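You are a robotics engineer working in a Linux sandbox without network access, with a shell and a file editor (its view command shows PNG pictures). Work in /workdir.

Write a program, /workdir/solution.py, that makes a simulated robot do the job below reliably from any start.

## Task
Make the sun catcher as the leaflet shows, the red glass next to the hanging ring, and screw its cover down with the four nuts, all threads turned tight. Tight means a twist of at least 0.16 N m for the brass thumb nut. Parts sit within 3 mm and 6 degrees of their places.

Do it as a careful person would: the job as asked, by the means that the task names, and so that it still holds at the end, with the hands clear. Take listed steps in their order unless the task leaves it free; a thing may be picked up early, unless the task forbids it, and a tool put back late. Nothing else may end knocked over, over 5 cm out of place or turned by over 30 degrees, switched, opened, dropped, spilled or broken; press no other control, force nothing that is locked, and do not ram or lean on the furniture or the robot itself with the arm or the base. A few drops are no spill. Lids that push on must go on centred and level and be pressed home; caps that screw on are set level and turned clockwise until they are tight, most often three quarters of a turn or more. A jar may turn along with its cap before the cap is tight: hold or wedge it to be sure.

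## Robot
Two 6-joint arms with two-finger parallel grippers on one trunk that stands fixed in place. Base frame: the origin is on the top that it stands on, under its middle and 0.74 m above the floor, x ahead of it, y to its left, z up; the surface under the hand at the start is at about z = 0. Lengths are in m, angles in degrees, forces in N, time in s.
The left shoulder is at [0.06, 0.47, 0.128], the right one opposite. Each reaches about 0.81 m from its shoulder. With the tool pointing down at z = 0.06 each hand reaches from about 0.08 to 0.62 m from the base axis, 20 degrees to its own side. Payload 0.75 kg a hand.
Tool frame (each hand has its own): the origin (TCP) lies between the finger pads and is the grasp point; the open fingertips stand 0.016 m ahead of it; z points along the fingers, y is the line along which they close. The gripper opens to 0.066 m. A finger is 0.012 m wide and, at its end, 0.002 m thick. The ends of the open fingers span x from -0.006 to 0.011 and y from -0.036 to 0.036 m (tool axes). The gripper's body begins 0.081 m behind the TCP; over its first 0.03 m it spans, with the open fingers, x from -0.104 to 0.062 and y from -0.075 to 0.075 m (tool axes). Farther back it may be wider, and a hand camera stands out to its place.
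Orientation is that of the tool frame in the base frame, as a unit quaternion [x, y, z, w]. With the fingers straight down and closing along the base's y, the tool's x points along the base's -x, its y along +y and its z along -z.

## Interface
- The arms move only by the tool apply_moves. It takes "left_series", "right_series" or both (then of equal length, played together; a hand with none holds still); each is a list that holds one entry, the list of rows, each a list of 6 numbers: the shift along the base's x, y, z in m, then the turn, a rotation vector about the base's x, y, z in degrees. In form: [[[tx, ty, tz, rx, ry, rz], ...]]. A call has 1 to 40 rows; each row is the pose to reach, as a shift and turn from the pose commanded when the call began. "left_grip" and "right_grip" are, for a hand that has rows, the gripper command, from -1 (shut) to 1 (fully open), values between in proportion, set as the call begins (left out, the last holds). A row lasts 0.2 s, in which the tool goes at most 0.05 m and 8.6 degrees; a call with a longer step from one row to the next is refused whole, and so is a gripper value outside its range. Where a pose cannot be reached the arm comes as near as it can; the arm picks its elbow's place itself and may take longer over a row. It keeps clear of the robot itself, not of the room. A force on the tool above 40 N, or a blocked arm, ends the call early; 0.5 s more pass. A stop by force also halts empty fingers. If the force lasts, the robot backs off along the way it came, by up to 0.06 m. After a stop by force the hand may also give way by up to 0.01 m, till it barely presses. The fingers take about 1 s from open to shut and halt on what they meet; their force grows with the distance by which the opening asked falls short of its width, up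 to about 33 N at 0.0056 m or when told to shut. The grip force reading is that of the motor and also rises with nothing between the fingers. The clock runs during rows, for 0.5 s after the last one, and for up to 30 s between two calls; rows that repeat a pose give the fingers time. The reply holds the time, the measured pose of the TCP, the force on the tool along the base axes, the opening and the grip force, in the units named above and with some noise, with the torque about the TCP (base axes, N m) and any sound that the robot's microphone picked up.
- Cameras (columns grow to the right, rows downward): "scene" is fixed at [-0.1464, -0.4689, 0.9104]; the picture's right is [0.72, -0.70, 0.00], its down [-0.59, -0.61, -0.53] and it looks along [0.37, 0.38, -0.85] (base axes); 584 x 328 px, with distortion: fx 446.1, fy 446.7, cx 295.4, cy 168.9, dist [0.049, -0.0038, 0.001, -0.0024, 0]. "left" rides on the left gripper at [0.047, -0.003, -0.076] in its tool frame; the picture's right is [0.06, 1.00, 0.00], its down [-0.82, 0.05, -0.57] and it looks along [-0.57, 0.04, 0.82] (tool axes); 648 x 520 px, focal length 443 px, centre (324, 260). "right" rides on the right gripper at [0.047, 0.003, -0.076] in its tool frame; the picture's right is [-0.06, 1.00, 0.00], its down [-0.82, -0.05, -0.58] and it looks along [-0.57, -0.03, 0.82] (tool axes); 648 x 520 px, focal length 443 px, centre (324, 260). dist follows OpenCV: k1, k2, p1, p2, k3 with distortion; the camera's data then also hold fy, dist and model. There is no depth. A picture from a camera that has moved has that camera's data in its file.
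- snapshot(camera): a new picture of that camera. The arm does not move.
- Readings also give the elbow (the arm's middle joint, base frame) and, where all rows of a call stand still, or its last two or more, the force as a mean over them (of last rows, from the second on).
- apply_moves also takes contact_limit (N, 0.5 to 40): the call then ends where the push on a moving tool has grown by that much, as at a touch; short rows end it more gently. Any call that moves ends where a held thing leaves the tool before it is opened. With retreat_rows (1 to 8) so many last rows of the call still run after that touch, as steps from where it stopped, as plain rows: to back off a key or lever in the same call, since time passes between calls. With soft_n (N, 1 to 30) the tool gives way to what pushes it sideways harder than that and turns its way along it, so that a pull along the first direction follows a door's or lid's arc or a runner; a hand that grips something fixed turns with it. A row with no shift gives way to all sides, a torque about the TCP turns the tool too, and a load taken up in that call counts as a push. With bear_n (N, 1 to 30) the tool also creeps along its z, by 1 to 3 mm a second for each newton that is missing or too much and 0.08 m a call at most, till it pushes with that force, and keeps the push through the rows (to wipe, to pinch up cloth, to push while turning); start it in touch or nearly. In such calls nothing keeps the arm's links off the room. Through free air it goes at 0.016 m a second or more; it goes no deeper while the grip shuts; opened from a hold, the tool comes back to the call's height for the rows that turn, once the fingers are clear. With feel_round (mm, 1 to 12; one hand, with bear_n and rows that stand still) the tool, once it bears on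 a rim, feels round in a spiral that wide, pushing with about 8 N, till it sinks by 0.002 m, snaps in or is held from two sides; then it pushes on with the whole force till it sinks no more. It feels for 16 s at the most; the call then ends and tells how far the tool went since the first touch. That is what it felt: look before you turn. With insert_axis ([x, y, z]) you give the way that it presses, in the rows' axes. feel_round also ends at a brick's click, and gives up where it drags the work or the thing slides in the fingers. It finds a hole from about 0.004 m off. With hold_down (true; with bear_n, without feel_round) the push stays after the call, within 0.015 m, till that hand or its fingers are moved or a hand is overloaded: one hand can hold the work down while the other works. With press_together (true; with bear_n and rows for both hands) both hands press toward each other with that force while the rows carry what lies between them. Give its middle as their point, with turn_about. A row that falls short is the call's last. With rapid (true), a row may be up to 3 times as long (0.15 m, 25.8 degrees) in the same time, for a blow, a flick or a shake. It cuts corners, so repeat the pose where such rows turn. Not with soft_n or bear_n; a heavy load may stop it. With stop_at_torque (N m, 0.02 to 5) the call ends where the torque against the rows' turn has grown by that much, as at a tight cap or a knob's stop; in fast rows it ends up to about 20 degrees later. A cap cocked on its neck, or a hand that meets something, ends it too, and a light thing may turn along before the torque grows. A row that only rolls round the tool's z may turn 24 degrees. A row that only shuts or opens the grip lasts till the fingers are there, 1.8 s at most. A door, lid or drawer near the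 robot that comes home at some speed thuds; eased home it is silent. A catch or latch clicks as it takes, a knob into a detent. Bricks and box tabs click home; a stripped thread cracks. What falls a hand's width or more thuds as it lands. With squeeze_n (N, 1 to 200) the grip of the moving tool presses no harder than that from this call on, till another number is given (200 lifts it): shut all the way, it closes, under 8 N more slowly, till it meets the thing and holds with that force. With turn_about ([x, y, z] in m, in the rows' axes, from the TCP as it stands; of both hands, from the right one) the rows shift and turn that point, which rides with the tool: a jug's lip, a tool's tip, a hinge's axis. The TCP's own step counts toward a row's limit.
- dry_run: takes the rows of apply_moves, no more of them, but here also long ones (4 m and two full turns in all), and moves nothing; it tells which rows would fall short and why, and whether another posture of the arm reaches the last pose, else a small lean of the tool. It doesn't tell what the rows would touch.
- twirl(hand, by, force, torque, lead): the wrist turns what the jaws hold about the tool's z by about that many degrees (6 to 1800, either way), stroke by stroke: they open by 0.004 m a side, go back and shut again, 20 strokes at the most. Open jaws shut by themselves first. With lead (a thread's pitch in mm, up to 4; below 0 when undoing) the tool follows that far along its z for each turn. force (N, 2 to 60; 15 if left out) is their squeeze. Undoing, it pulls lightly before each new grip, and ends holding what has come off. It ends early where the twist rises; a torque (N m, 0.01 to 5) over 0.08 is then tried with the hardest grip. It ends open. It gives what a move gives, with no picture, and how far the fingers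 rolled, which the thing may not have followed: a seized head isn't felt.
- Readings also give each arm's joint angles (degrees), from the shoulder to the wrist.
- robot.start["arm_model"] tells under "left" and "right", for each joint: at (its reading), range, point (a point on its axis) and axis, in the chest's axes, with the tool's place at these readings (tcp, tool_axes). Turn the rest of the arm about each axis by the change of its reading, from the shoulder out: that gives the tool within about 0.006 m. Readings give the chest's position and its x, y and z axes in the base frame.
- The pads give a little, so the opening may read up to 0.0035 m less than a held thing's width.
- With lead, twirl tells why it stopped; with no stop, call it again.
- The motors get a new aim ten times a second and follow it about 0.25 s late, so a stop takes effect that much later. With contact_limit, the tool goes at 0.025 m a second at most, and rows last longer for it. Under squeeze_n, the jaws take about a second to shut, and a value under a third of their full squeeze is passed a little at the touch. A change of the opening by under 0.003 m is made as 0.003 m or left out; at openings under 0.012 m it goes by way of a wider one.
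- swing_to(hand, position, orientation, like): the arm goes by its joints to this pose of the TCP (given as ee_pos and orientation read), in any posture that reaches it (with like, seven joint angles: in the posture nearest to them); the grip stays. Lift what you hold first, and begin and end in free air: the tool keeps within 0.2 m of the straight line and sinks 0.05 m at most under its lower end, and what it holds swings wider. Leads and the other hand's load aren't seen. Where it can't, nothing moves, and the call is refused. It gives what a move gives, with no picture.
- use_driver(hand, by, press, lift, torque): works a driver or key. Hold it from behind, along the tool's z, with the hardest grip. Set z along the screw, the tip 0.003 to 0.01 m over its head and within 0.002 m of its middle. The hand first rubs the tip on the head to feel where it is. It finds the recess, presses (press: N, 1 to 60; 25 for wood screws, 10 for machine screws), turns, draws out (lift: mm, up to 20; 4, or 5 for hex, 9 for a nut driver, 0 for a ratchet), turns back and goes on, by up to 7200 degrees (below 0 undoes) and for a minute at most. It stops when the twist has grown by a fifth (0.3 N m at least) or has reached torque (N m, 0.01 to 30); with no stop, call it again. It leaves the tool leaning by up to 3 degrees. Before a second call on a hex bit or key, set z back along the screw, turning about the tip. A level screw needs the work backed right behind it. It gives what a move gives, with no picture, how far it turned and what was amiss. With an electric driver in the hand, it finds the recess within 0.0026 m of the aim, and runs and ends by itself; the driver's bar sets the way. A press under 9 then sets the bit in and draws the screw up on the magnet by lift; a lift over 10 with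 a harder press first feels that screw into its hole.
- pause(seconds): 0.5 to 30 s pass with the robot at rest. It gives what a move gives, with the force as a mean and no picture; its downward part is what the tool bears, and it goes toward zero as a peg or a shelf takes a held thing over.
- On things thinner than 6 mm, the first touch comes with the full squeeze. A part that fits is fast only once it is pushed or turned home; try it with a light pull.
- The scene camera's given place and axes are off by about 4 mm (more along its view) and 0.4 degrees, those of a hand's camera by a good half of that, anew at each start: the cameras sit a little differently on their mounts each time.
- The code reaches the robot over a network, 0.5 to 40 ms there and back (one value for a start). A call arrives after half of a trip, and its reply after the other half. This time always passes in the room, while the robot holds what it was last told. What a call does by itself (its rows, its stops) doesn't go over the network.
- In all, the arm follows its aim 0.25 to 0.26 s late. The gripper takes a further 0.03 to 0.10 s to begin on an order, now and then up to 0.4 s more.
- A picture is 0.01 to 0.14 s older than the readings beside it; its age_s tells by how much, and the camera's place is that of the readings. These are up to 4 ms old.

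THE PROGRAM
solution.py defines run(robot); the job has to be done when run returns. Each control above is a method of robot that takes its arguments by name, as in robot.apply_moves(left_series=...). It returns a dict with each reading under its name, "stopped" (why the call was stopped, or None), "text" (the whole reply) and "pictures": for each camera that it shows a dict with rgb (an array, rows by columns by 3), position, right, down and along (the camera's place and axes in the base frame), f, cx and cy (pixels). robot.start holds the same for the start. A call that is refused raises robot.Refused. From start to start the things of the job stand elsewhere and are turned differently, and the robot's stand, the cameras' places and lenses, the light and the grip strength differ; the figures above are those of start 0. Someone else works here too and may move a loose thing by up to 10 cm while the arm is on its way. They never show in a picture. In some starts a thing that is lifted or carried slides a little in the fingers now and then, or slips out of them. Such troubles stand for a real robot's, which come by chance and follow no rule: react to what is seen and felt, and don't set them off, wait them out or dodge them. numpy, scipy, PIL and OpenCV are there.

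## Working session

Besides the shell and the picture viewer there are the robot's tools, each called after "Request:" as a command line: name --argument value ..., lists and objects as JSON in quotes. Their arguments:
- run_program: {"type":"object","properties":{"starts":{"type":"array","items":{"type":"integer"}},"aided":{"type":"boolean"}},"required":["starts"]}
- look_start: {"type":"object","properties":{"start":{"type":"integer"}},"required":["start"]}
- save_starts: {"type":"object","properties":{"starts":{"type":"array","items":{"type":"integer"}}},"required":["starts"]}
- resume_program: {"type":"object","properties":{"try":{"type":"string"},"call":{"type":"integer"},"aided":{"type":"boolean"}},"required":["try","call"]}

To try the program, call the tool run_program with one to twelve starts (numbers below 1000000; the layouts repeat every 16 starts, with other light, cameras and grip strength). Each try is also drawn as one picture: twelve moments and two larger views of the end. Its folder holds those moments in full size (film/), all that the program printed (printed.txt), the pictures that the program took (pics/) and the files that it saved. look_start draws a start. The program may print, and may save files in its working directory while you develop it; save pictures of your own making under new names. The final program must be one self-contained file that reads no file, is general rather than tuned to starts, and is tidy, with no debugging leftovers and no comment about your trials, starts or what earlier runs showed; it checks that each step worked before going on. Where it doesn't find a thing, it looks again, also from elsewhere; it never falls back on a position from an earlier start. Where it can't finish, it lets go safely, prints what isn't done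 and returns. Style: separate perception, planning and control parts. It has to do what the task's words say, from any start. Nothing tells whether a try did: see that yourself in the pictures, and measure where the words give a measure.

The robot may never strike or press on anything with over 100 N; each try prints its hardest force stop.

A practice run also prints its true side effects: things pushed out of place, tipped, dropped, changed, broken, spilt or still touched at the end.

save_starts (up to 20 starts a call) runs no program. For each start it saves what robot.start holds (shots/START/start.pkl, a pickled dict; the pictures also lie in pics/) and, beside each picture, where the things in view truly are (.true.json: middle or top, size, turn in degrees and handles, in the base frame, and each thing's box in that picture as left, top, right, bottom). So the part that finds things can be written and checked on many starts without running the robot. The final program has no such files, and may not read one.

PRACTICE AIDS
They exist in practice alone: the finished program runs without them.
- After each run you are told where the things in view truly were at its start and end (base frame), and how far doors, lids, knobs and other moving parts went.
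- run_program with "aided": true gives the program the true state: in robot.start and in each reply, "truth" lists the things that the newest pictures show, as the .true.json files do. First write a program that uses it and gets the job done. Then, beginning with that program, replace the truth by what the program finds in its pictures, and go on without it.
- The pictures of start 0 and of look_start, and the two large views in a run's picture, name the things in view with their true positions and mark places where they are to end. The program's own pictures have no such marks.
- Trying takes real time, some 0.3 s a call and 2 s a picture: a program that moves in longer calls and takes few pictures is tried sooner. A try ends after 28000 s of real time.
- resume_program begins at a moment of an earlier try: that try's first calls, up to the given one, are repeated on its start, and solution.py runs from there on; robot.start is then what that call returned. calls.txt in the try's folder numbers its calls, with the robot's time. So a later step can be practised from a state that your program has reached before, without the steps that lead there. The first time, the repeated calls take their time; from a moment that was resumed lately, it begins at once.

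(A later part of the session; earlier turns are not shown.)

Request:
run_program --starts '[3]' --aided true

```text
start 3: the program ran to its end; ended at 186 s after 120 calls; force stops 0; side effects: none; picture: runs/008_start3/film.png
truly, at the start (base frame, m): round pocket frame middle [0.296, 0.014, 0.02], turned 75.0 degrees; amber glass sun middle [0.287, -0.37, 0.014], turned -134.0 degrees; orange glass wedge middle [0.426, -0.273, 0.013], turned 9.0 degrees; red glass wedge middle [0.395, -0.368, 0.013], turned 158.0 degrees; red glass wedge middle [-0.001, -0.159, 0.009], turned 107.0 degrees; orange glass wedge middle [0.369, -0.25, 0.017], turned -2.0 degrees; green glass wedge middle [0.101, -0.17, 0.009], turned 150.0 degrees; blue glass wedge middle [0.307, -0.237, 0.017], turned 13.0 degrees; blue glass wedge middle [0.158, -0.342, 0.017], turned -152.0 degrees; green glass wedge middle [0.424, -0.171, 0.013], turned -104.0 degrees; fretted cover middle [0.313, 0.26, 0.023], turned -90.0 degrees; brass thumb nut middle [0.125, 0.31, 0.007], turned 103.0 degrees; brass thumb nut middle [0.031, 0.214, 0.007], turned -59.0 degrees; brass thumb nut middle [0.025, 0.167, 0.007], turned 148.0 degrees; sun catcher leaflet middle [0.565, -0.025, 0.133], turned -88.0 degrees; slab glass board middle [0.285, -0.25, 0.004], turned -90.0 degrees
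truly, at the end (base frame, m): round pocket frame middle [0.296, 0.014, 0.02], turned 75.0 degrees; amber glass sun middle [0.287, -0.37, 0.014], turned -134.0 degrees; orange glass wedge middle [0.426, -0.273, 0.013], turned 9.0 degrees; red glass wedge middle [0.395, -0.368, 0.013], turned 158.0 degrees; red glass wedge middle [-0.001, -0.159, 0.009], turned 107.0 degrees; orange glass wedge middle [0.369, -0.25, 0.017], turned -2.0 degrees; green glass wedge middle [0.101, -0.17, 0.009], turned 150.0 degrees; blue glass wedge middle [0.307, -0.237, 0.017], turned 13.0 degrees; blue glass wedge middle [0.158, -0.342, 0.017], turned -152.0 degrees; green glass wedge middle [0.424, -0.171, 0.013], turned -104.0 degrees; fretted cover middle [0.313, 0.26, 0.023], turned -90.0 degrees; brass thumb nut middle [0.125, 0.31, 0.007], turned 103.0 degrees; brass thumb nut middle [0.031, 0.214, 0.007], turned -59.0 degrees; brass thumb nut middle [0.025, 0.167, 0.007], turned 148.0 degrees; fretwork board middle [0.285, 0.26, 0.01], turned -90.0 degrees; slab glass board middle [0.285, -0.25, 0.004], turned -90.0 degrees
r cal [ 0.28 -0.01  0.17] err [-1.04  0.05  0.7  -0.07 -0.02 -0.06]
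r cal [0.29 0.02 0.1 ] err [-0.93 -0.6  -5.78 -0.62  0.38  0.23]
r cal [0.3  0.01 0.1 ] err [ 1.27 -0.41  1.58  0.07 -0.17 -0.37]
r cal [0.3  0.01 0.09] err [-1.75 -1.64 -3.81 -0.43  0.45 -0.07]
r cal [ 0.21 -0.17  0.1 ] err [-0.16  1.66  1.87 -0.04 -0.1   0.59]
r cal [ 0.24 -0.09  0.22] err [ 0.01 -0.76  0.09  0.08 -0.25 -0.4 ]
r cal [0.29 0.03 0.12] err [ 0.45 -0.63  1.21  0.21 -0.29  0.2 ]
l cal [0.28 0.04 0.17] err [0.18 0.5  0.2  0.18 0.12 0.03]
l cal [0.3  0.02 0.1 ] err [-0.16  1.36 -4.88  0.54  0.3   0.03]
l cal [0.29 0.01 0.1 ] err [-0.47 -1.74 -0.48 -0.18 -0.01 -0.01]
l cal [0.3  0.01 0.09] err [-0.7   2.24 -2.92  0.62  0.23 -0.06]
l cal [0.2  0.19 0.1 ] err [ 1.14 -0.12  1.39  0.12  0.32  0.74]
l cal [0.24 0.12 0.22] err [-2.71 -1.32 -0.56 -0.38  0.17 -0.55]
l cal [ 0.29 -0.    0.12] err [ 0.79  0.68  1.79 -0.13 -0.3  -0.32]
TROUBLE close [0.16 0.39 0.09] 5.840305454330583 the left arm was stopped: out of reach ["left hand out of reach, approached as far as the arm can: row 1 (row 1: the arm would meet the robot's body; short by 0.002 m and 4.0 degrees)"]
```

```bash
cd /workdir; ls; ls src dev runs; wc -l src/*.py dev/*.py
```

```text
dev
pics
runs
shots
solution.py
src
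start0
dev:
a.png
an1.py
an2.py
an3.py
an4.py
an5.py
an6.py
b.png
base0.py
build.py
c.png
cal0.pkl
cal0.py
cal1.py
cover.pkl
cover.png
d.png
fing0.py
frameL.pkl
frameL.png
frameR.pkl
frameR.png
geo0.py
grid.py
harness.py
kin0.py
lib.py
m0.png
m1.png
m2.png
m3.png
mont.py
plot.py
x_data.py

runs:
002_start1
003_start0
004_start0
005_start0
006_start0
007_start0
008_start3

src:
00_head.py
10_geometry.py
20_shapes.py
30_perception.py
50_control.py
   23 src/00_head.py
  150 src/10_geometry.py
    1 src/20_shapes.py
   43 src/30_perception.py
  179 src/50_control.py
    9 dev/an1.py
   10 dev/an2.py
   20 dev/an3.py
   18 dev/an4.py
   10 dev/an5.py
   18 dev/an6.py
   22 dev/base0.py
    9 dev/build.py
   22 dev/cal0.py
   29 dev/cal1.py
   34 dev/fing0.py
  100 dev/geo0.py
   12 dev/grid.py
   44 dev/harness.py
   30 dev/kin0.py
  402 dev/lib.py
   21 dev/mont.py
   19 dev/plot.py
   31 dev/x_data.py
 1256 total
```

```bash
cd /workdir; cat src/00_head.py src/10_geometry.py src/20_shapes.py src/30_perception.py src/50_control.py
```

```text
"""Assemble the sun catcher: glass into the frame, cover over the studs, four nuts tight.

The file has five parts: geometry, the shapes of the parts, perception, planning and
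control. The job at the end strings them together in the leaflet's order.
"""

import itertools
from dataclasses import dataclass, field
from functools import cached_property

import cv2
import numpy as np
from scipy.optimize import least_squares
from scipy.spatial.transform import Rotation

MM = 0.001
DEG = np.pi / 180


class Trouble(Exception):
    """A step did not work out."""


# ======================================================================
# Geometry
# ======================================================================

UP = np.array([0.0, 0.0, 1.0])


def unit(v):
    return np.asarray(v, float) / np.linalg.norm(v, axis=-1, keepdims=True)


def rotation(vector):
    return cv2.Rodrigues(np.asarray(vector, float))[0]


def rotation_vector(matrix):
    return Rotation.from_matrix(matrix[:3, :3]).as_rotvec()


def pose(position=(0.0, 0.0, 0.0), turn=(0.0, 0.0, 0.0)):
    """A 4 x 4 pose from a position and a rotation (matrix or vector)."""
    turn = np.asarray(turn, float)
    result = np.eye(4)
    result[:3, :3] = turn if turn.ndim == 2 else rotation(turn)
    result[:3, 3] = position
    return result


def level_pose(position, yaw):
    return pose(position, (0.0, 0.0, yaw))


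def inverse(t):
    return pose(-t[:3, :3].T @ t[:3, 3], t[:3, :3].T)


def apply(t, points):
    return np.asarray(points) @ t[:3, :3].T + t[:3, 3]


def shifted(t, shift):
    return pose(t[:3, 3] + shift, t[:3, :3])


def nudged(t, step):
    """The pose shifted by step[:3] and turned about its own origin by step[3:]."""
    return pose(t[:3, 3] + step[:3], rotation(step[3:]) @ t[:3, :3])


def difference(target, start):
    """The step for which nudged(start, step) is target."""
    return np.r_[target[:3, 3] - start[:3, 3], rotation_vector(target[:3, :3] @ start[:3, :3].T)]


def yaw_of(t):
    return np.arctan2(t[1, 0] - t[0, 1], t[0, 0] + t[1, 1])


def tilt_of(t):
    return np.arccos(np.clip(t[2, 2], -1.0, 1.0))


def wrap(angle, period=2 * np.pi):
    return (angle + period / 2) % period - period / 2


def heading(angle):
    return np.array([np.cos(angle), np.sin(angle), 0.0])


def flat_distance(a, b):
    return float(np.hypot(a[0] - b[0], a[1] - b[1]))


def circle(radius, count, z=0.0, phase=0.0):
    angles = phase + np.arange(count) * 2 * np.pi / count
    return np.c_[radius * np.cos(angles), radius * np.sin(angles), np.full(count, z)]


def hand_pose(position, yaw, pitch=0.0):
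    """Fingers down, the camera looking toward yaw; a pitch above 0 steepens its view."""
    down = np.diag([-1.0, 1.0, -1.0])
    return pose(position, rotation((0, 0, yaw)) @ rotation((0, pitch, 0)) @ down)


class Kinematics:
    """The nominal chain of one arm."""

    JOINTS = [0, 1, 3, 4, 5, 6]
    MARGIN = np.radians([6.0, 4.0, 7.0, 6.0, 4.0, 6.0])

    def __init__(self, start, side):
        model, chest = start["arm_model"][side], np.array(start["chest position"])
        self.home = np.radians(model["at"])[self.JOINTS]
        self.points = np.array(model["point"])[self.JOINTS] + chest
        self.axes = unit(np.array(model["axis"])[self.JOINTS])
        self.limits = np.radians(model["range"])[self.JOINTS]
        tool_axes = Rotation.from_matrix(np.array(model["tool_axes"]).T).as_matrix()
        self.tool = pose(np.array(model["tcp"]) + chest, tool_axes)
        self.shoulder = self.points[1]

    def chain(self, q):
        """The tool's pose, and each joint's axis and a point on it."""
        turn, shift = np.eye(3), np.zeros(3)
        axes, points = np.empty((6, 3)), np.empty((6, 3))
        for i, angle in enumerate(q - self.home):
            axes[i], points[i] = turn @ self.axes[i], turn @ self.points[i] + shift
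            turn = turn @ rotation(self.axes[i] * angle)
            shift = points[i] - turn @ self.points[i]
        return pose(shift, turn) @ self.tool, axes, points

    def forward(self, q):
        return self.chain(q)[0]

    def jacobian(self, q):
        tool, axes, points = self.chain(q)
        return tool, np.vstack([np.cross(axes, tool[:3, 3] - points).T, axes.T])

    def levers(self, q):
        """How far out the wrist hangs from the shoulder and from the elbow."""
        _, axes, points = self.chain(q)
        result = np.zeros(6)
        for i in (1, 2):
            result[i] = np.cross(points[4] - points[i], -UP) @ axes[i]
        return result

    def solve(self, target, seed):
        """The joints near seed that give target, or None. Limits are not checked."""
        q = np.array(seed, float)
        for _ in range(60):
            tool, jacobian = self.jacobian(q)
            error = difference(target, tool)
            if np.abs(error).max() < 2e-6:
                return q
            step = np.linalg.solve(jacobian.T @ jacobian + 1e-6 * np.eye(6), jacobian.T @ error)
            q += step * min(1.0, 0.4 / np.abs(step).max())
        return None

    def seed(self, target):
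        """A rough elbow-up posture for a downward target."""
        q = self.home.copy()
        now, wanted = self.tool[:3, 3] - self.shoulder, target[:3, 3] - self.shoulder
        swing = wrap(np.arctan2(wanted[1], wanted[0]) - np.arctan2(now[1], now[0]))
        q[0] += swing * np.sign(self.axes[0, 2])
        roll = wrap(rotation_vector(target[:3, :3] @ self.forward(q)[:3, :3].T)[2])
        q[5] = wrap(q[5] + roll * np.sign(self.axes[5, 2]))
        return q

    def allowed(self, q):
        return bool(np.all((q > self.limits[:, 0] + self.MARGIN) & (q < self.limits[:, 1] - self.MARGIN)))
FULL_OPENING = 0.066
def picture_pose(picture):
    axes = np.c_[picture["right"], picture["down"], picture["along"]]
    return pose(picture["position"], Rotation.from_matrix(axes).as_matrix())


class Calibration:
    MOUNTS = {"left": (0.047, -0.0028, -0.0757), "right": (0.047, 0.0028, -0.0757)}

    def __init__(self, kin, picture, side):
        self.kin = kin
        camera = picture_pose(picture)
        self.mount = pose(self.MOUNTS[side], (inverse(kin.tool) @ camera)[:3, :3])
        self.bias = camera[:3, 3] - (kin.tool @ self.mount)[:3, 3]
        self.values = np.zeros(14)

    def errors(self, q, values=None):
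        values = self.values if values is None else values
        return values[:6] + np.r_[0, values[6:8], 0, 0, 0] * self.kin.levers(q)

    def tool(self, q, values=None):
        return self.kin.forward(q + self.errors(q, values))

    def lens(self, values=None):
        values = self.values if values is None else values
        return nudged(self.mount, values[8:14])

    def joints_of_picture(self, picture, seed):
        q = self.kin.solve(shifted(picture_pose(picture), -self.bias) @ inverse(self.mount), seed)
        return seed if q is None else q

    def posture(self, target, near):
        close = np.abs(difference(target, self.kin.forward(near))) < [0.08] * 3 + [0.6] * 3
        q = self.kin.solve(target, near if close.all() else self.kin.seed(target))
        if q is None:
            return None
        q[5] = wrap(q[5])
        q -= self.errors(q - self.errors(q))
        return q if self.kin.allowed(q) else None


class View:
    def __init__(self, picture, model, q, opening):
        self.rgb=picture['rgb']
# ======================================================================
# Control: moving one arm
# ======================================================================


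class Slack:
    """Where the soft joints come to rest against their command, learnt while moving.

    A joint rests at command + bias + sag * lever - friction * (its last direction).
    """

    FRICTION = np.array([0.35, 0.75, 0.45, 0.15, 0.1, 0.3]) * DEG
    JITTER = np.array([0.12, 0.22, 0.35, 0.12, 0.25, 0.15]) * DEG

    def __init__(self):
        self.state = np.c_[np.zeros(6), np.zeros(6), self.FRICTION]
        self.covariance = np.array([np.diag([0.3 * DEG, 3.0 * DEG, 0.4 * f]) ** 2 for f in self.FRICTION])

    @staticmethod
    def terms(levers, directions):
        return np.c_[np.ones(6), levers, -directions]

    def expected(self, levers, directions):
        return (self.state * self.terms(levers, directions)).sum(axis=1)

    def learn(self, levers, directions, rest):
        terms = self.terms(levers, directions)
        surprise = rest - self.expected(levers, directions)
        for j in np.flatnonzero(np.abs(directions) > 0.9):
            self.covariance[j, 0, 0] += (0.35 * self.JITTER[j]) ** 2
            spread = self.covariance[j] @ terms[j]
            gain = spread / (terms[j] @ spread + self.JITTER[j] ** 2)
            self.state[j] += gain * np.clip(surprise[j], -1.5 * DEG, 1.5 * DEG)
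            self.covariance[j] -= np.outer(gain, spread)


class Arm:
    """One arm, addressed by the true pose of its tool."""

    MAX_ROWS = 40

    def __init__(self, robot, side):
        self.robot, self.side = robot, side
        self.kin = Kinematics(robot.start, side)
        self.model = Calibration(self.kin, robot.start["pictures"][side], side)
        self.slack = Slack()
        self.q = self.kin.home.copy()
        self.command = None
        self.read(robot.start)

    # ---- readings

    def read(self, reply):
        self.reply = reply
        self.opening = reply[self.side + "_grip_width"]
        self.force = np.array(reply.get(self.side + "_mean force", reply[self.side + "_wrist_force"]))
        self.torque = np.array(reply[self.side + "_ft_torque"])
        q = np.radians(reply[self.side + "_joint angles"])[self.kin.JOINTS]
        tool = pose(reply[self.side + "_ee_pos"], Rotation.from_quat(reply[self.side + "_orientation"]).as_matrix())
        rough, jacobian = self.kin.jacobian(q)
        weights = 1 / np.array([0.1 * MM] * 3 + [0.06 * DEG] * 3)
        rows = np.vstack([jacobian * weights[:, None], np.eye(6) / (0.06 * DEG)])
        wanted = np.r_[difference(tool, rough) * weights, np.zeros(6)]
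        self.q = q + np.linalg.lstsq(rows, wanted, rcond=None)[0]
        return reply

    @property
    def tool(self):
        return self.model.tool(self.q)

    def look(self):
        picture = self.robot.snapshot(camera=self.side)["pictures"][self.side]
        self.q = self.model.joints_of_picture(picture, self.q)
        return View(picture, self.model, self.q.copy(), self.opening)

    # ---- free motion

    def sync(self):
        """Make the commanded pose known again. Only in free air."""
        aim = self.q - self.slack.expected(self.kin.levers(self.q), np.zeros(6))
        tool = self.kin.forward(aim)
        like = np.zeros(7)
        like[self.kin.JOINTS] = np.degrees(aim)
        self.read(self.robot.swing_to(hand=self.side, position=tool[:3, 3].tolist(), like=like.tolist(),
                                      orientation=Rotation.from_matrix(tool[:3, :3]).as_quat().tolist()))
        self.command = tool

    def between(self, first, last, share):
        """Round the shoulder and about the wrist by the joints, else in a straight line."""
        middle = first + share * (last - first)
        ends = [self.kin.forward(np.r_[middle[0], q[1:5], middle[5]]) for q in (first, last)]
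        q = self.kin.solve(nudged(ends[0], share * difference(ends[1], ends[0])), middle)
        return middle if q is None else q

    def trace(self, postures, step):
        """Joint rows through the postures, at most step apart and easing out at the end."""
        rows, first = [], self.q
        for last in postures:
            probe = [self.kin.forward(self.between(first, last, s)) for s in np.linspace(0, 1, 5)]
            steps = np.array([difference(b, a) for a, b in itertools.pairwise(probe)])
            count = int(np.ceil(4 * max(np.linalg.norm(steps[:, :3], axis=1).max() / step,
                                        np.linalg.norm(steps[:, 3:], axis=1).max() / (6.5 * DEG), 0.01)))
            shares = list(np.arange(1, count + 1) / count)
            if count > 2 and last is postures[-1]:
                shares.insert(-1, 1 - 0.25 / count)
            rows += [self.between(first, last, s) for s in shares]
            first = last
        return rows

    def aims(self, rows):
        """Commands that bring the joints to these rows, and the joints' last directions."""
        commands, directions, reached = [], np.zeros(6), self.q.copy()
        for q in rows:
            travel = q - reached
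            moving = np.abs(travel) > 0.06 * DEG
            directions = np.where(moving, np.sign(travel), directions)
            reached = np.where(moving, q, reached)
            commands.append(self.kin.forward(q - self.slack.expected(self.kin.levers(q), directions)))
        return commands, directions

    def send(self, commands, **options):
        """Play commanded poses; the command is unknown afterward if the call ended early."""
        spaced, last = [], self.command
        for command in commands:
            step = difference(command, last)
            count = int(max(np.linalg.norm(step[:3]) / 0.048, np.linalg.norm(step[3:]) / (8.4 * DEG))) + 1
            spaced += [nudged(last, step * (i + 1) / count) for i in range(count)]
            last = command
        while spaced:
            count = min(len(spaced), self.MAX_ROWS)
            while np.abs(np.diff([difference(c, self.command)[3:] for c in spaced[:count]], axis=0)).max(initial=0) > 1:
                count -= 1
            steps = np.array([difference(c, self.command) for c in spaced[:count]])
            self.call(np.c_[steps[:, :3], np.degrees(steps[:, 3:])], **options)
            if self.reply["stopped"] or "out of reach" in self.reply["text"]:
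                self.command = None
                return False
            self.command, spaced = spaced[count - 1], spaced[count:]
        return True

    def call(self, rows, opening=None, **options):
        options[self.side + "_series"] = [np.asarray(rows, float).tolist()]
        if opening is not None:
            options[self.side + "_grip"] = float(np.clip(2 * opening / FULL_OPENING - 1, -1, 1))
        return self.read(self.robot.apply_moves(**options))

    def follow(self, postures, step=0.03, free=True, **options):
        """Move through joint postures. free says that nothing is touched on the way."""
        if self.command is None:
            self.sync()
        rows = self.trace(postures, step)
        commands, directions = self.aims(rows)
        if not self.send(commands, **options):
            raise Trouble(f"the {self.side} arm was stopped: {self.reply['stopped'] or 'out of reach'}")
        if free:
            commanded = self.kin.solve(self.command, self.q)
            self.slack.learn(self.kin.levers(self.q), directions, self.q - commanded)

    def move(self, *targets, **options):
        """Move the tool through true poses."""
        postures, q = [], self.q
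        for target in targets:
            q = self.model.posture(target, q)
            if q is None:
                raise Trouble(f"the {self.side} arm cannot reach {np.round(target[:3, 3], 3)}")
            postures.append(q)
        self.follow(postures, **options)

    def settle(self, target, tolerance, tries=4, **options):
        """Move to target until each tool axis is within its tolerance."""
        for _ in range(tries):
            self.move(target, **options)
            if np.all(np.abs(apply(inverse(target), self.tool[:3, 3])) < tolerance):
                return True
        return False

    def grip(self, opening, **options):
        self.call(np.zeros((2, 6)), opening=opening, **options)
        return self.opening
```

```bash
cd /workdir; cat dev/harness.py dev/build.py dev/x_data.py dev/geo0.py dev/cal1.py dev/plot.py dev/grid.py
```

```text
# ---------------- dev harness
import pickle as _pk, time as _tm, os as _os, traceback as _tb
np.set_printoptions(linewidth=200, suppress=True, precision=2)
LOG = []
class Logged:
    def __init__(s, robot):
        s._r = robot; s.start = robot.start; s.Refused = robot.Refused; s.n = 0; s.npic = 0
    def __getattr__(s, name):
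        def f(**kw):
            o = getattr(s._r, name)(**kw)
            s.n += 1
            c = {k: v for k, v in o.items() if k != 'pictures'}
            c['pictures'] = {k: {a: b for a, b in p.items() if a != 'rgb'} for k, p in o.get('pictures', {}).items()}
            for k in c['pictures']:
                fs = sorted((x for x in _os.listdir('pics') if x.endswith(k + '.png')), key=lambda x: int(x.split('_')[0]))
                c['pictures'][k]['file'] = fs[-1] if fs else None
                o['pictures'][k]['file'] = c['pictures'][k]['file']
            LOG.append(dict(kind='call', name=name, args=kw, reply=c, n=s.n))
            return o
        return f
def note(kind, **kw): LOG.append(dict(kind=kind, **kw))
def extra(o): return [l for l in o['text'].split('\n') if not l.startswith(('left_', 'right_', 'chest', 'clock')) and 'joints allow' not in l]
_look = Arm.look
def _look2(self):
    v = _look(self)
    v.file = LOG[-1]['reply']['pictures'][self.side]['file']
    note('view', side=self.side, picture=LOG[-1]['reply']['pictures'][self.side], q=self.q.copy(), opening=self.opening, values=self.model.values.copy(), truth=LOG[-1]['reply'].get('truth'), tag=getattr(self, 'tag', ''))
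    return v
Arm.look = _look2
_learn = Slack.learn
def _learn2(self, levers, directions, rest):
    note('slack', id=id(self), levers=levers, directions=directions, rest=rest, expected=self.expected(levers, directions)); _learn(self, levers, directions, rest)
Slack.learn = _learn2
_plain_run = globals().get('run')
def run(robot):
    r = Logged(robot)
    try:
        (globals().get('experiment') or _plain_run)(r)
    except Exception:
        _tb.print_exc()
    finally:
        _pk.dump((robot.start, LOG), open('log.pkl', 'wb'))
import sys,glob
s='\n\n'.join(open(f).read().rstrip('\n')+'\n' for f in sorted(glob.glob('/workdir/src/*.py')))
open('/workdir/dev/lib.py','w').write(s)
if len(sys.argv)>1:
    s+=open('/workdir/dev/harness.py').read()
    for f in sys.argv[1:]:
        if f!='-': s+='\n'+open(f).read()
compile(s,'solution.py','exec')
open('/workdir/solution.py','w').write(s)
def experiment(robot):
    L=Arm(robot,'left');R=Arm(robot,'right')
    truth={}
    def see(a,tag):
        a.tag=tag;a.look()
        for t in LOG[-1]['truth']: truth[(t['name'],tuple(t['centre']))]=t
    def go(a,p,yaw,pitch,tag,**kw):
        try:
            T=hand_pose(p,yaw*DEG,pitch*DEG);a.move(T,**kw)
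            print(a.side[0],tag,np.round(p,2),'err',difference(a.tool,T)*[1e3,1e3,1e3,57,57,57]) if tag=='cal' else 0
            see(a,tag);return True
        except Trouble as e:
            print('TROUBLE',tag,np.round(p,3),yaw,e,extra(a.reply));return False
    go(L,[.22,.30,.22],-30,10,'survey')
    for a,sg in((R,-1),(L,1)):
        for p,yaw,pitch in(((.34,.33,.22),0,15),((.22,.33,.22),-10,20),((.15,.26,.22),-100,15),((.17,.18,.2),-130,10),((.22,.18,.22),-30,15),((.33,.15,.22),0,10),((.24,.1,.22),-60,10)):
            go(a,[p[0],p[1]*sg,p[2]],yaw*sg,pitch,'survey')
        F=[t for k,t in truth.items() if 'frame' in k[0]][0]['centre']
        az=np.degrees(np.arctan2(F[1]-.47*sg,F[0]-.06))
        for dy,z,back,pitch in((0,.17,.03,10),(-70,.10,.01,0),(70,.10,.01,0),(0,.09,.0,0),(0,.10,.2,-25),(0,.22,.12,0),(130*sg,.12,.02,10)):
            yaw=az+dy
            go(a,np.r_[F[:2],z]-back*heading(yaw*DEG),yaw,pitch,'cal')
        things=[t for k,t in truth.items() if ('nut' in k[0] or 'cover' in k[0] if sg>0 else 'glass ' in k[0] and 'board' not in k[0])]
        for t in things:
            c=t['centre'];az=np.degrees(np.arctan2(c[1]-.47*sg,c[0]-.06))
            for dy,z in((0,.10),(60*sg,.085)) if c[0]>.4 else ((-40,.10),(40,.085)):
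                if c[0]>.4: dy+=-az+ (-60*sg if dy else 0)*0+ (0 if not dy else 0)
                yaw=az+dy
                p=np.r_[c[:2],z]-(.035 if c[0]>.4 else .015)*heading(yaw*DEG)
                go(a,p,yaw,0,'close')
        go(a,[.25,.3*sg,.2],0,0,'park')
import pickle,numpy as np,cv2,sys
from scipy.spatial.transform import Rotation as Rot
from scipy.optimize import least_squares
np.set_printoptions(linewidth=200,suppress=True,precision=2)
def camT(p):
    T=np.eye(4);T[:3,:3]=Rot.from_matrix(np.c_[p['right'],p['down'],p['along']]).as_matrix();T[:3,3]=p['position'];return T
def se3(v):
    T=np.eye(4);T[:3,:3]=Rot.from_rotvec(v[3:]).as_matrix();T[:3,3]=v[:3];return T
def proj(p,T,X):
    Y=X@T[:3,:3].T+T[:3,3];return Y[:,:2]/Y[:,2:]*p['f']+[p['cx'],p['cy']]
def rot2(a):return np.array([[np.cos(a),-np.sin(a)],[np.sin(a),np.cos(a)]])
def polys(g):
    ao,r1,r2,h=g[:4];t=np.tan(np.pi/8);c=np.cos(np.pi/8)
    w1=r1*t-h/c;w2=r2*t-h/c
    P=[np.array([[r1,-w1],[r2,-w2],[r2,w2],[r1,w1]])@rot2(np.pi/8+k*np.pi/4).T for k in range(8)]
    P.append(np.array([[np.cos(a),np.sin(a)] for a in np.arange(8)*np.pi/4])*ao/c)
    return P
def samples(g):
    X=[];N=[]
    for P in polys(g):
        for i in range(len(P)):
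            a,b=P[i],P[(i+1)%len(P)];d=(b-a)/np.linalg.norm(b-a)
            n=4 if len(P)==8 or i==3 else 10
            for u in np.linspace(.2 if n==4 else .1,.8 if n==4 else .9,n):X.append(a+(b-a)*u);N.append([-d[1],d[0]])
    for a in np.linspace(0,2*np.pi,120,endpoint=False):X.append([.095*np.cos(a),.095*np.sin(a)]);N.append([np.cos(a),np.sin(a)])
    X=np.array(X);N=np.array(N);z=np.zeros((len(X),1))
    return np.hstack([X,z]),np.hstack([N,z])
def woodmask(rgb):
    f=cv2.GaussianBlur(rgb,(0,0),1).astype(np.float32)+2
    rg=f[...,0]/f[...,1];bg=f[...,2]/f[...,1]
    return (rg>1.4)&(rg<2.6)&(bg>.2)&(bg<.7)&(f[...,0]>60)
def coarse(p,g,c,z):
    T=np.linalg.inv(camT(p));n=161;res=.002
    xs=(np.arange(n)-n//2)*res;X=np.stack(np.meshgrid(xs+c[0],xs+c[1]),-1).reshape(-1,2)
    uv=proj(p,T,np.c_[X,np.full(len(X),z)]).reshape(n,n,2).astype(np.float32)
    m=woodmask(p['rgb']).astype(np.float32)*2-1;m[p['rgb'].max(2)<55]=0
    top=cv2.remap(m,uv[...,0],uv[...,1],cv2.INTER_LINEAR)
    best=None
    for s in(.92,1,1.08):
      for a in np.radians(np.arange(-22.5,22.5,3)):
        t=np.zeros((111,111),np.float32);cv2.circle(t,(55,55),int(s*52),-1,-1);cv2.circle(t,(55*16,55*16),int(s*47.5*16),1,-1,shift=4)
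        for P in polys(g):cv2.fillPoly(t,[np.round((P@rot2(a).T*s/res+55)*16).astype(np.int32)],-1,shift=4)
        r=cv2.matchTemplate(top,t,cv2.TM_CCORR)/s;_,v,_,l=cv2.minMaxLoc(r)
        if best is None or v>best[0]:best=(v,a,l,s)
    v,a,l,s=best;pos=np.array([c[0]+(l[0]+55-n//2)*res,c[1]+(l[1]+55-n//2)*res,z])
    pos=p['position']+(pos-p['position'])/s
    return T@se3(np.r_[pos,0,0,a])
def search(p,T,X,N,rng):
    f=p['feat'];u=proj(p,T,X);t=proj(p,T,X+1e-4*np.cross([0,0,1],N))-u;t/=np.linalg.norm(t,axis=1)[:,None]
    n=np.c_[t[:,1],-t[:,0]];n*=np.sign(((proj(p,T,X+1e-4*N)-u)*n).sum(1))[:,None]
    s=np.arange(-rng-2,rng+2.01,.5)
    Q=u[:,None]+n[:,None]*s[None,:,None]
    pr=sum(cv2.remap(f,(Q[...,0]+k*t[:,None,0]).astype(np.float32),(Q[...,1]+k*t[:,None,1]).astype(np.float32),cv2.INTER_CUBIC,borderMode=cv2.BORDER_REPLICATE) for k in(-1.5,0,1.5))/3
    d=pr[:,:-4]-pr[:,4:];s=s[2:-2]
    i=np.clip(d.argmax(1),1,d.shape[1]-2);r=np.arange(len(i));a,b,c=d[r,i-1],d[r,i],d[r,i+1]
    off=s[i]+.5*np.clip(.5*(a-c)/np.minimum(a-2*b+c,-1e-6),-1,1)
    ok=(b>12)&(u[:,0]>5)&(u[:,0]<642)&(u[:,1]>5)&(u[:,1]<514)
    fin=cv2.remap(p['fing'],u[:,:1].astype(np.float32),u[:,1:].astype(np.float32),cv2.INTER_NEAREST)[:,0]
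    return u+n*off[:,None],n,ok&(fin==0)
def prep(p):
    f=p['rgb'].astype(np.float32);p['feat']=f[...,0]-.6*f[...,2]
    m=(cv2.GaussianBlur(p['rgb'],(0,0),1).max(2)<62).astype(np.uint8);m=cv2.morphologyEx(m,cv2.MORPH_OPEN,np.ones((15,15)))
    k,l=cv2.connectedComponents(m);keep=np.isin(l,[v for v in np.unique(l[-1]) if v]).astype(np.uint8);p['fing']=cv2.dilate(keep,np.ones((13,13)))
def fit(p,T,g):
    X,N=samples(g)
    for rng in(12,8,5,3,2):
        q,n,ok=search(p,T,X,N,rng)
        r=least_squares(lambda v:((proj(p,T@se3(v),X[ok])-q[ok])*n[ok]).sum(1),np.zeros(6),loss='cauchy',f_scale=rng/5,x_scale=[1,1,1,10,10,10])
        T=T@se3(r.x)
    return T,q,n,ok,r.fun
def draw(p,T,g,q=None,ok=None,sc=2):
    im=cv2.resize(p['rgb'][...,::-1],None,fx=sc,fy=sc,interpolation=cv2.INTER_CUBIC)
    a=np.linspace(0,2*np.pi,100)
    for P in polys(g)+[np.c_[np.cos(a),np.sin(a)]*.095]:
        cv2.polylines(im,[np.round(((proj(p,T,np.c_[P,np.zeros(len(P))])+.5)*sc-.5)*16).astype(np.int32)],True,(255,255,0),1,cv2.LINE_AA,4)
    return im
def joint(ps,Ts,g,free_c=False):
    for it in range(3):
        obs=[]
        for i,p in enumerate(ps):
            Ts[i],q,n,ok,_=fit(p,Ts[i],g);obs.append((q,n,ok))
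        def f(v):
            X,_=samples(g+v[:4]);return np.concatenate([((proj(p,T@se3(v[4+6*i:10+6*i]),X[ok])-q[ok])*n[ok]).sum(1) for i,(p,T,(q,n,ok)) in enumerate(zip(ps,Ts,obs))])
        r=least_squares(f,np.zeros(4+6*len(ps)),loss='cauchy',f_scale=.5);g=g+r.x[:4];print(g*1000,np.median(np.abs(r.fun)))
    return g
if __name__=='__main__':
    log=pickle.load(open('runs/003_start0/log.pkl','rb'))
    st,l4=pickle.load(open('runs/004_start0/log.pkl','rb'))
    for name,ps,g,c,z in(('frameL',[log[i]['pictures']['left'] for i in(4,5,6)],np.array([.0215,.031,.068,.005]),(.208,.014),.012),
        ('frameR',[e['o']['pictures']['right'] for e in l4 if e['kind']=='snap' and e['side']=='right'][7:17],np.array([.0215,.031,.068,.005]),(.208,.014),.012),
        ('cover',[log[i]['pictures']['left'] for i in(7,8,9)],np.array([.018,.034,.065,.008]),(.313,.26),.026)):
        for p in ps:prep(p)
        if name=='cover':
            for p in ps: f=p['rgb'].astype(np.float32);p['feat']=(f[...,0]-1.2*f[...,1])*2
        Ts=[coarse(p,g,c,z) for p in ps];print(name)
        g=joint(ps,Ts,g)
        for p,T in zip(ps,Ts):
            W=camT(p)@T;print(W[:3,3]*1000,Rot.from_matrix(W[:3,:3]).as_rotvec(degrees=True))
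        cv2.imwrite(f'dev/{name}.png',np.hstack([draw(p,T,g,sc=1.5) for p,T in list(zip(ps,Ts))[1:3]]))
        pickle.dump((ps,Ts,g),open(f'dev/{name}.pkl','wb'))
import sys;sys.path.insert(0,'dev')
from geo0 import *
from kin0 import *
st,l4=pickle.load(open('runs/004_start0/log.pkl','rb'));k=Kin(st,'right')
D=pickle.load(open('dev/cal0.pkl','rb'))
M=np.mean([d[4] for d in D],0);M[:3,:3]=Rot.from_matrix(M[:3,:3]).as_matrix();print(M*1000)
def FK(q):
    p,R=k.fk(q);T=np.eye(4);T[:3,:3]=R;T[:3,3]=p;return T
Q=[]
for d in D:
    T=d[2]@np.linalg.inv(M);Q.append(k.ik(T[:3,3],T[:3,:3],d[0]))
def res(v,bl,grav):
    out=[]
    F=se3([.208+v[0],.014+v[1],.011+v[2],0,0,v[3]])
    for q,(q_,dq,C,T,_) in zip(Q,D):
        _,_,Jm,P,A=k.fk(q,True)
        qq=q+v[4:10]+bl*v[16:22]*dq
        Tt=FK(qq)
        W=Tt@M@se3(v[10:16])@T
        E=np.linalg.inv(F)@W
        # error at the tool point
        tp=np.linalg.inv(W)@Tt[:,3]
        out.append(np.r_[(E@tp-tp)[:3]*1000,Rot.from_matrix(E[:3,:3]).as_rotvec(degrees=True)*3])
    return np.r_[np.ravel(out),v[:3]/.001*.5,v[4:10]/.05*.3,v[10:13]/.003*.3,v[13:16]/.005*.3,v[16:]/.01*.3]
for bl in(0,1):
    r=least_squares(res,np.zeros(22),args=(bl,0))
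    e=r.fun[:len(D)*6].reshape(-1,6)/[1,1,1,3,3,3]
    print('rms',e.std(0));print('F',r.x[:3]*1000,np.degrees(r.x[3]),'dq',np.degrees(r.x[4:10]),'cam',r.x[10:13]*1000,np.degrees(r.x[13:16]),'bl',np.degrees(r.x[16:]))
    print(e[:12])
import numpy as np,cv2
COL=[(200,80,0),(0,120,255),(0,160,0),(0,0,220),(160,0,160),(0,160,160),(90,90,90)]
def panel(series,w=600,h=220,title='',lines=True):
    im=np.full((h,w,3),255,np.uint8)
    S=[(np.arange(len(s)),np.asarray(s)) if not isinstance(s,tuple) else (np.asarray(s[0]),np.asarray(s[1])) for s in series]
    x0=min(s[0].min() for s in S);x1=max(s[0].max() for s in S)+1e-9;y0=min(s[1].min() for s in S);y1=max(s[1].max() for s in S)+1e-9
    X=lambda x:(50+(x-x0)/(x1-x0)*(w-60));Y=lambda y:(h-18-(y-y0)/(y1-y0)*(h-30))
    def ticks(a,b):
        st=10**np.floor(np.log10((b-a)/3));st*=1 if (b-a)/st<8 else 2 if (b-a)/st<16 else 5
        return np.arange(np.ceil(a/st)*st,b,st)
    for t in ticks(y0,y1): cv2.line(im,(50,int(Y(t))),(w,int(Y(t))),(220,)*3);cv2.putText(im,'%.4g'%round(t,8),(2,int(Y(t))+4),0,.38,(0,0,0))
    for t in ticks(x0,x1): cv2.line(im,(int(X(t)),0),(int(X(t)),h-18),(220,)*3);cv2.putText(im,'%.4g'%round(t,8),(int(X(t))-8,h-4),0,.38,(0,0,0))
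    for k,(x,y) in enumerate(S):
        P=np.c_[X(x),Y(y)].astype(np.int32)
        if lines: cv2.polylines(im,[P],False,COL[k%7],1,cv2.LINE_AA)
        for p in P: cv2.circle(im,tuple(map(int,p)),2,COL[k%7],-1)
    cv2.putText(im,title,(55,12),0,.45,(0,0,0))
    return im
def save(path,rows): cv2.imwrite(path,np.vstack([np.hstack(r) for r in rows]))
import sys,cv2,numpy as np
out=sys.argv[1]; cols=int(sys.argv[2]); sc=float(sys.argv[3]); fs=sys.argv[4:]
ims=[]
for f in fs:
    im=cv2.imread(f); im=cv2.resize(im,None,fx=sc,fy=sc,interpolation=cv2.INTER_CUBIC if sc>1 else cv2.INTER_AREA)
    cv2.putText(im,f.split('/')[-1][:-4],(5,18),0,0.55,(255,255,255),2);cv2.putText(im,f.split('/')[-1][:-4],(5,18),0,0.55,(255,0,255),1)
    ims.append(im)
h=max(i.shape[0] for i in ims);w=max(i.shape[1] for i in ims)
rows=(len(ims)+cols-1)//cols
c=np.zeros((rows*h,cols*w,3),np.uint8)
for k,i in enumerate(ims): c[k//cols*h:k//cols*h+i.shape[0],k%cols*w:k%cols*w+i.shape[1]]=i
cv2.imwrite(out,c)
```

```bash
cd /workdir; ls runs/008_start3 runs/008_start3/pics | head -150 | tr '\n' ' '; cat runs/008_start3/printed.txt | head -40; python -c "
import pickle
st,L=pickle.load(open('runs/008_start3/log.pkl','rb'))
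for e in L:
    if e['kind']=='view': print(e['side'],e['tag'],e['picture']['file'],end='; ')
print(st['truth'][:3])
"
```

```text
runs/008_start3: calls.txt film film.png log.pkl pics printed.txt solution.py  runs/008_start3/pics: 000_left.json 000_left.png 000_right.json 000_right.png 000_scene.json 000_scene.png 003_left.json 003_left.png 007_right.json 007_right.png 009_right.json 009_right.png 012_right.json 012_right.png 014_right.json 014_right.png 017_right.json 017_right.png 019_right.json 019_right.png 021_right.json 021_right.png 024_right.json 024_right.png 026_right.json 026_right.png 029_right.json 029_right.png 031_right.json 031_right.png 034_right.json 034_right.png 036_right.json 036_right.png 039_right.json 039_right.png 041_right.json 041_right.png 044_right.json 044_right.png 046_right.json 046_right.png 049_right.json 049_right.png 051_right.json 051_right.png 054_right.json 054_right.png 056_right.json 056_right.png 059_right.json 059_right.png 062_right.json 062_right.png 064_right.json 064_right.png 067_right.json 067_right.png 069_right.json 069_right.png 072_right.json 072_right.png 074_right.json 074_right.png 077_right.json 077_right.png 079_right.json 079_right.png 082_right.json 082_right.png 084_right.json 084_right.png 087_right.json 087_right.png 089_left.json 089_left.png 091_left.json 091_left.png 094_left.json 094_left.png 096_left.json 096_left.png 098_left.json 098_left.png 101_left.json 101_left.png 103_left.json 103_left.png 105_left.json 105_left.png 108_left.json 108_left.png 110_left.json 110_left.png 113_left.json 113_left.png 115_left.json 115_left.png 117_left.json 117_left.png 120_left.json 120_left.png 122_left.json 122_left.png 125_left.json 125_left.png 127_left.json 127_left.png 129_left.json 129_left.png 132_left.json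 132_left.png 134_left.json 134_left.png 136_left.json 136_left.png 139_left.json 139_left.png 141_left.json 141_left.png 145_left.json 145_left.png r cal [ 0.28 -0.01  0.17] err [-1.04  0.05  0.7  -0.07 -0.02 -0.06]
r cal [0.29 0.02 0.1 ] err [-0.93 -0.6  -5.78 -0.62  0.38  0.23]
r cal [0.3  0.01 0.1 ] err [ 1.27 -0.41  1.58  0.07 -0.17 -0.37]
r cal [0.3  0.01 0.09] err [-1.75 -1.64 -3.81 -0.43  0.45 -0.07]
r cal [ 0.21 -0.17  0.1 ] err [-0.16  1.66  1.87 -0.04 -0.1   0.59]
r cal [ 0.24 -0.09  0.22] err [ 0.01 -0.76  0.09  0.08 -0.25 -0.4 ]
r cal [0.29 0.03 0.12] err [ 0.45 -0.63  1.21  0.21 -0.29  0.2 ]
l cal [0.28 0.04 0.17] err [0.18 0.5  0.2  0.18 0.12 0.03]
l cal [0.3  0.02 0.1 ] err [-0.16  1.36 -4.88  0.54  0.3   0.03]
l cal [0.29 0.01 0.1 ] err [-0.47 -1.74 -0.48 -0.18 -0.01 -0.01]
l cal [0.3  0.01 0.09] err [-0.7   2.24 -2.92  0.62  0.23 -0.06]
l cal [0.2  0.19 0.1 ] err [ 1.14 -0.12  1.39  0.12  0.32  0.74]
l cal [0.24 0.12 0.22] err [-2.71 -1.32 -0.56 -0.38  0.17 -0.55]
l cal [ 0.29 -0.    0.12] err [ 0.79  0.68  1.79 -0.13 -0.3  -0.32]
TROUBLE close [0.16 0.39 0.09] 5.840305454330583 the left arm was stopped: out of reach ["left hand out of reach, approached as far as the arm can: row 1 (row 1: the arm would meet the robot's body; short by 0.002 m and 4.0 degrees)"]
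left survey 003_left.png; right survey 007_right.png; right survey 009_right.png; right survey 012_right.png; right survey 014_right.png; right survey 017_right.png; right survey 019_right.png; right survey 021_right.png; right cal 024_right.png; right cal 026_right.png; right cal 029_right.png; right cal 031_right.png; right cal 034_right.png; right cal 036_right.png; right cal 039_right.png; right close 041_right.png; right close 044_right.png; right close 046_right.png; right close 049_right.png; right close 051_right.png; right close 054_right.png; right close 056_right.png; right close 059_right.png; right close 062_right.png; right close 064_right.png; right close 067_right.png; right close 069_right.png; right close 072_right.png; right close 074_right.png; right close 077_right.png; right close 079_right.png; right close 082_right.png; right close 084_right.png; right park 087_right.png; left survey 089_left.png; left survey 091_left.png; left survey 094_left.png; left survey 096_left.png; left survey 098_left.png; left survey 101_left.png; left survey 103_left.png; left cal 105_left.png; left cal 108_left.png; left cal 110_left.png; left cal 113_left.png; left cal 115_left.png; left cal 117_left.png; left cal 120_left.png; left close 122_left.png; left close 125_left.png; left close 127_left.png; left close 129_left.png; left close 132_left.png; left close 134_left.png; left close 136_left.png; left close 139_left.png; left close 141_left.png; left park 145_left.png; [{'name': 'round pocket frame', 'centre': [0.296, 0.014, 0.02], 'size': [0.19, 0.211, 0.04], 'yaw': 75.0, 'tilt': 0, 'foot_top_z': [0.0, 0.04]}, {'name': 'amber glass sun', 'centre': [0.287, -0.37, 0.014], 'size': [0.042, 0.042, 0.018], 'yaw': -134.0, 'tilt': 14, 'foot_top_z': [-0.002, 0.029]}, {'name':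 'orange glass wedge', 'centre': [0.426, -0.273, 0.013], 'size': [0.035, 0.044, 0.018], 'yaw': 9.0, 'tilt': 16, 'foot_top_z': [0.0, 0.026]}]
```

View /workdir/start0/pics/000_scene.png

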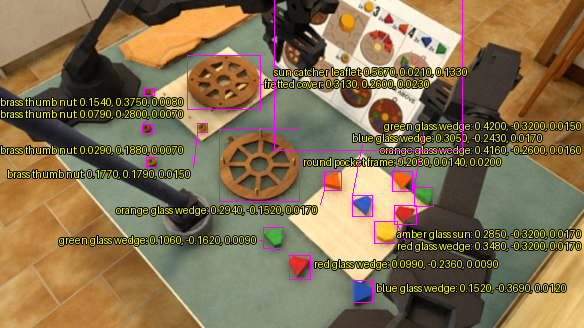

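```bash
cd /workdir; P=runs/008_start3/pics; python dev/grid.py dev/a.png 3 0.7 $P/007_right.png $P/009_right.png $P/012_right.png $P/014_right.png $P/017_right.png $P/019_right.png $P/021_right.png $P/024_right.png $P/026_right.png; python dev/grid.py dev/b.png 3 0.7 $P/041_right.png $P/044_right.png $P/046_right.png $P/049_right.png $P/051_right.png $P/056_right.png $P/062_right.png $P/067_right.png $P/072_right.png; python dev/grid.py dev/c.png 3 0.7 $P/089_left.png $P/091_left.png $P/094_left.png $P/096_left.png $P/098_left.png $P/110_left.png $P/122_left.png $P/127_left.png $P/132_left.png
```

```text
(no output)
```

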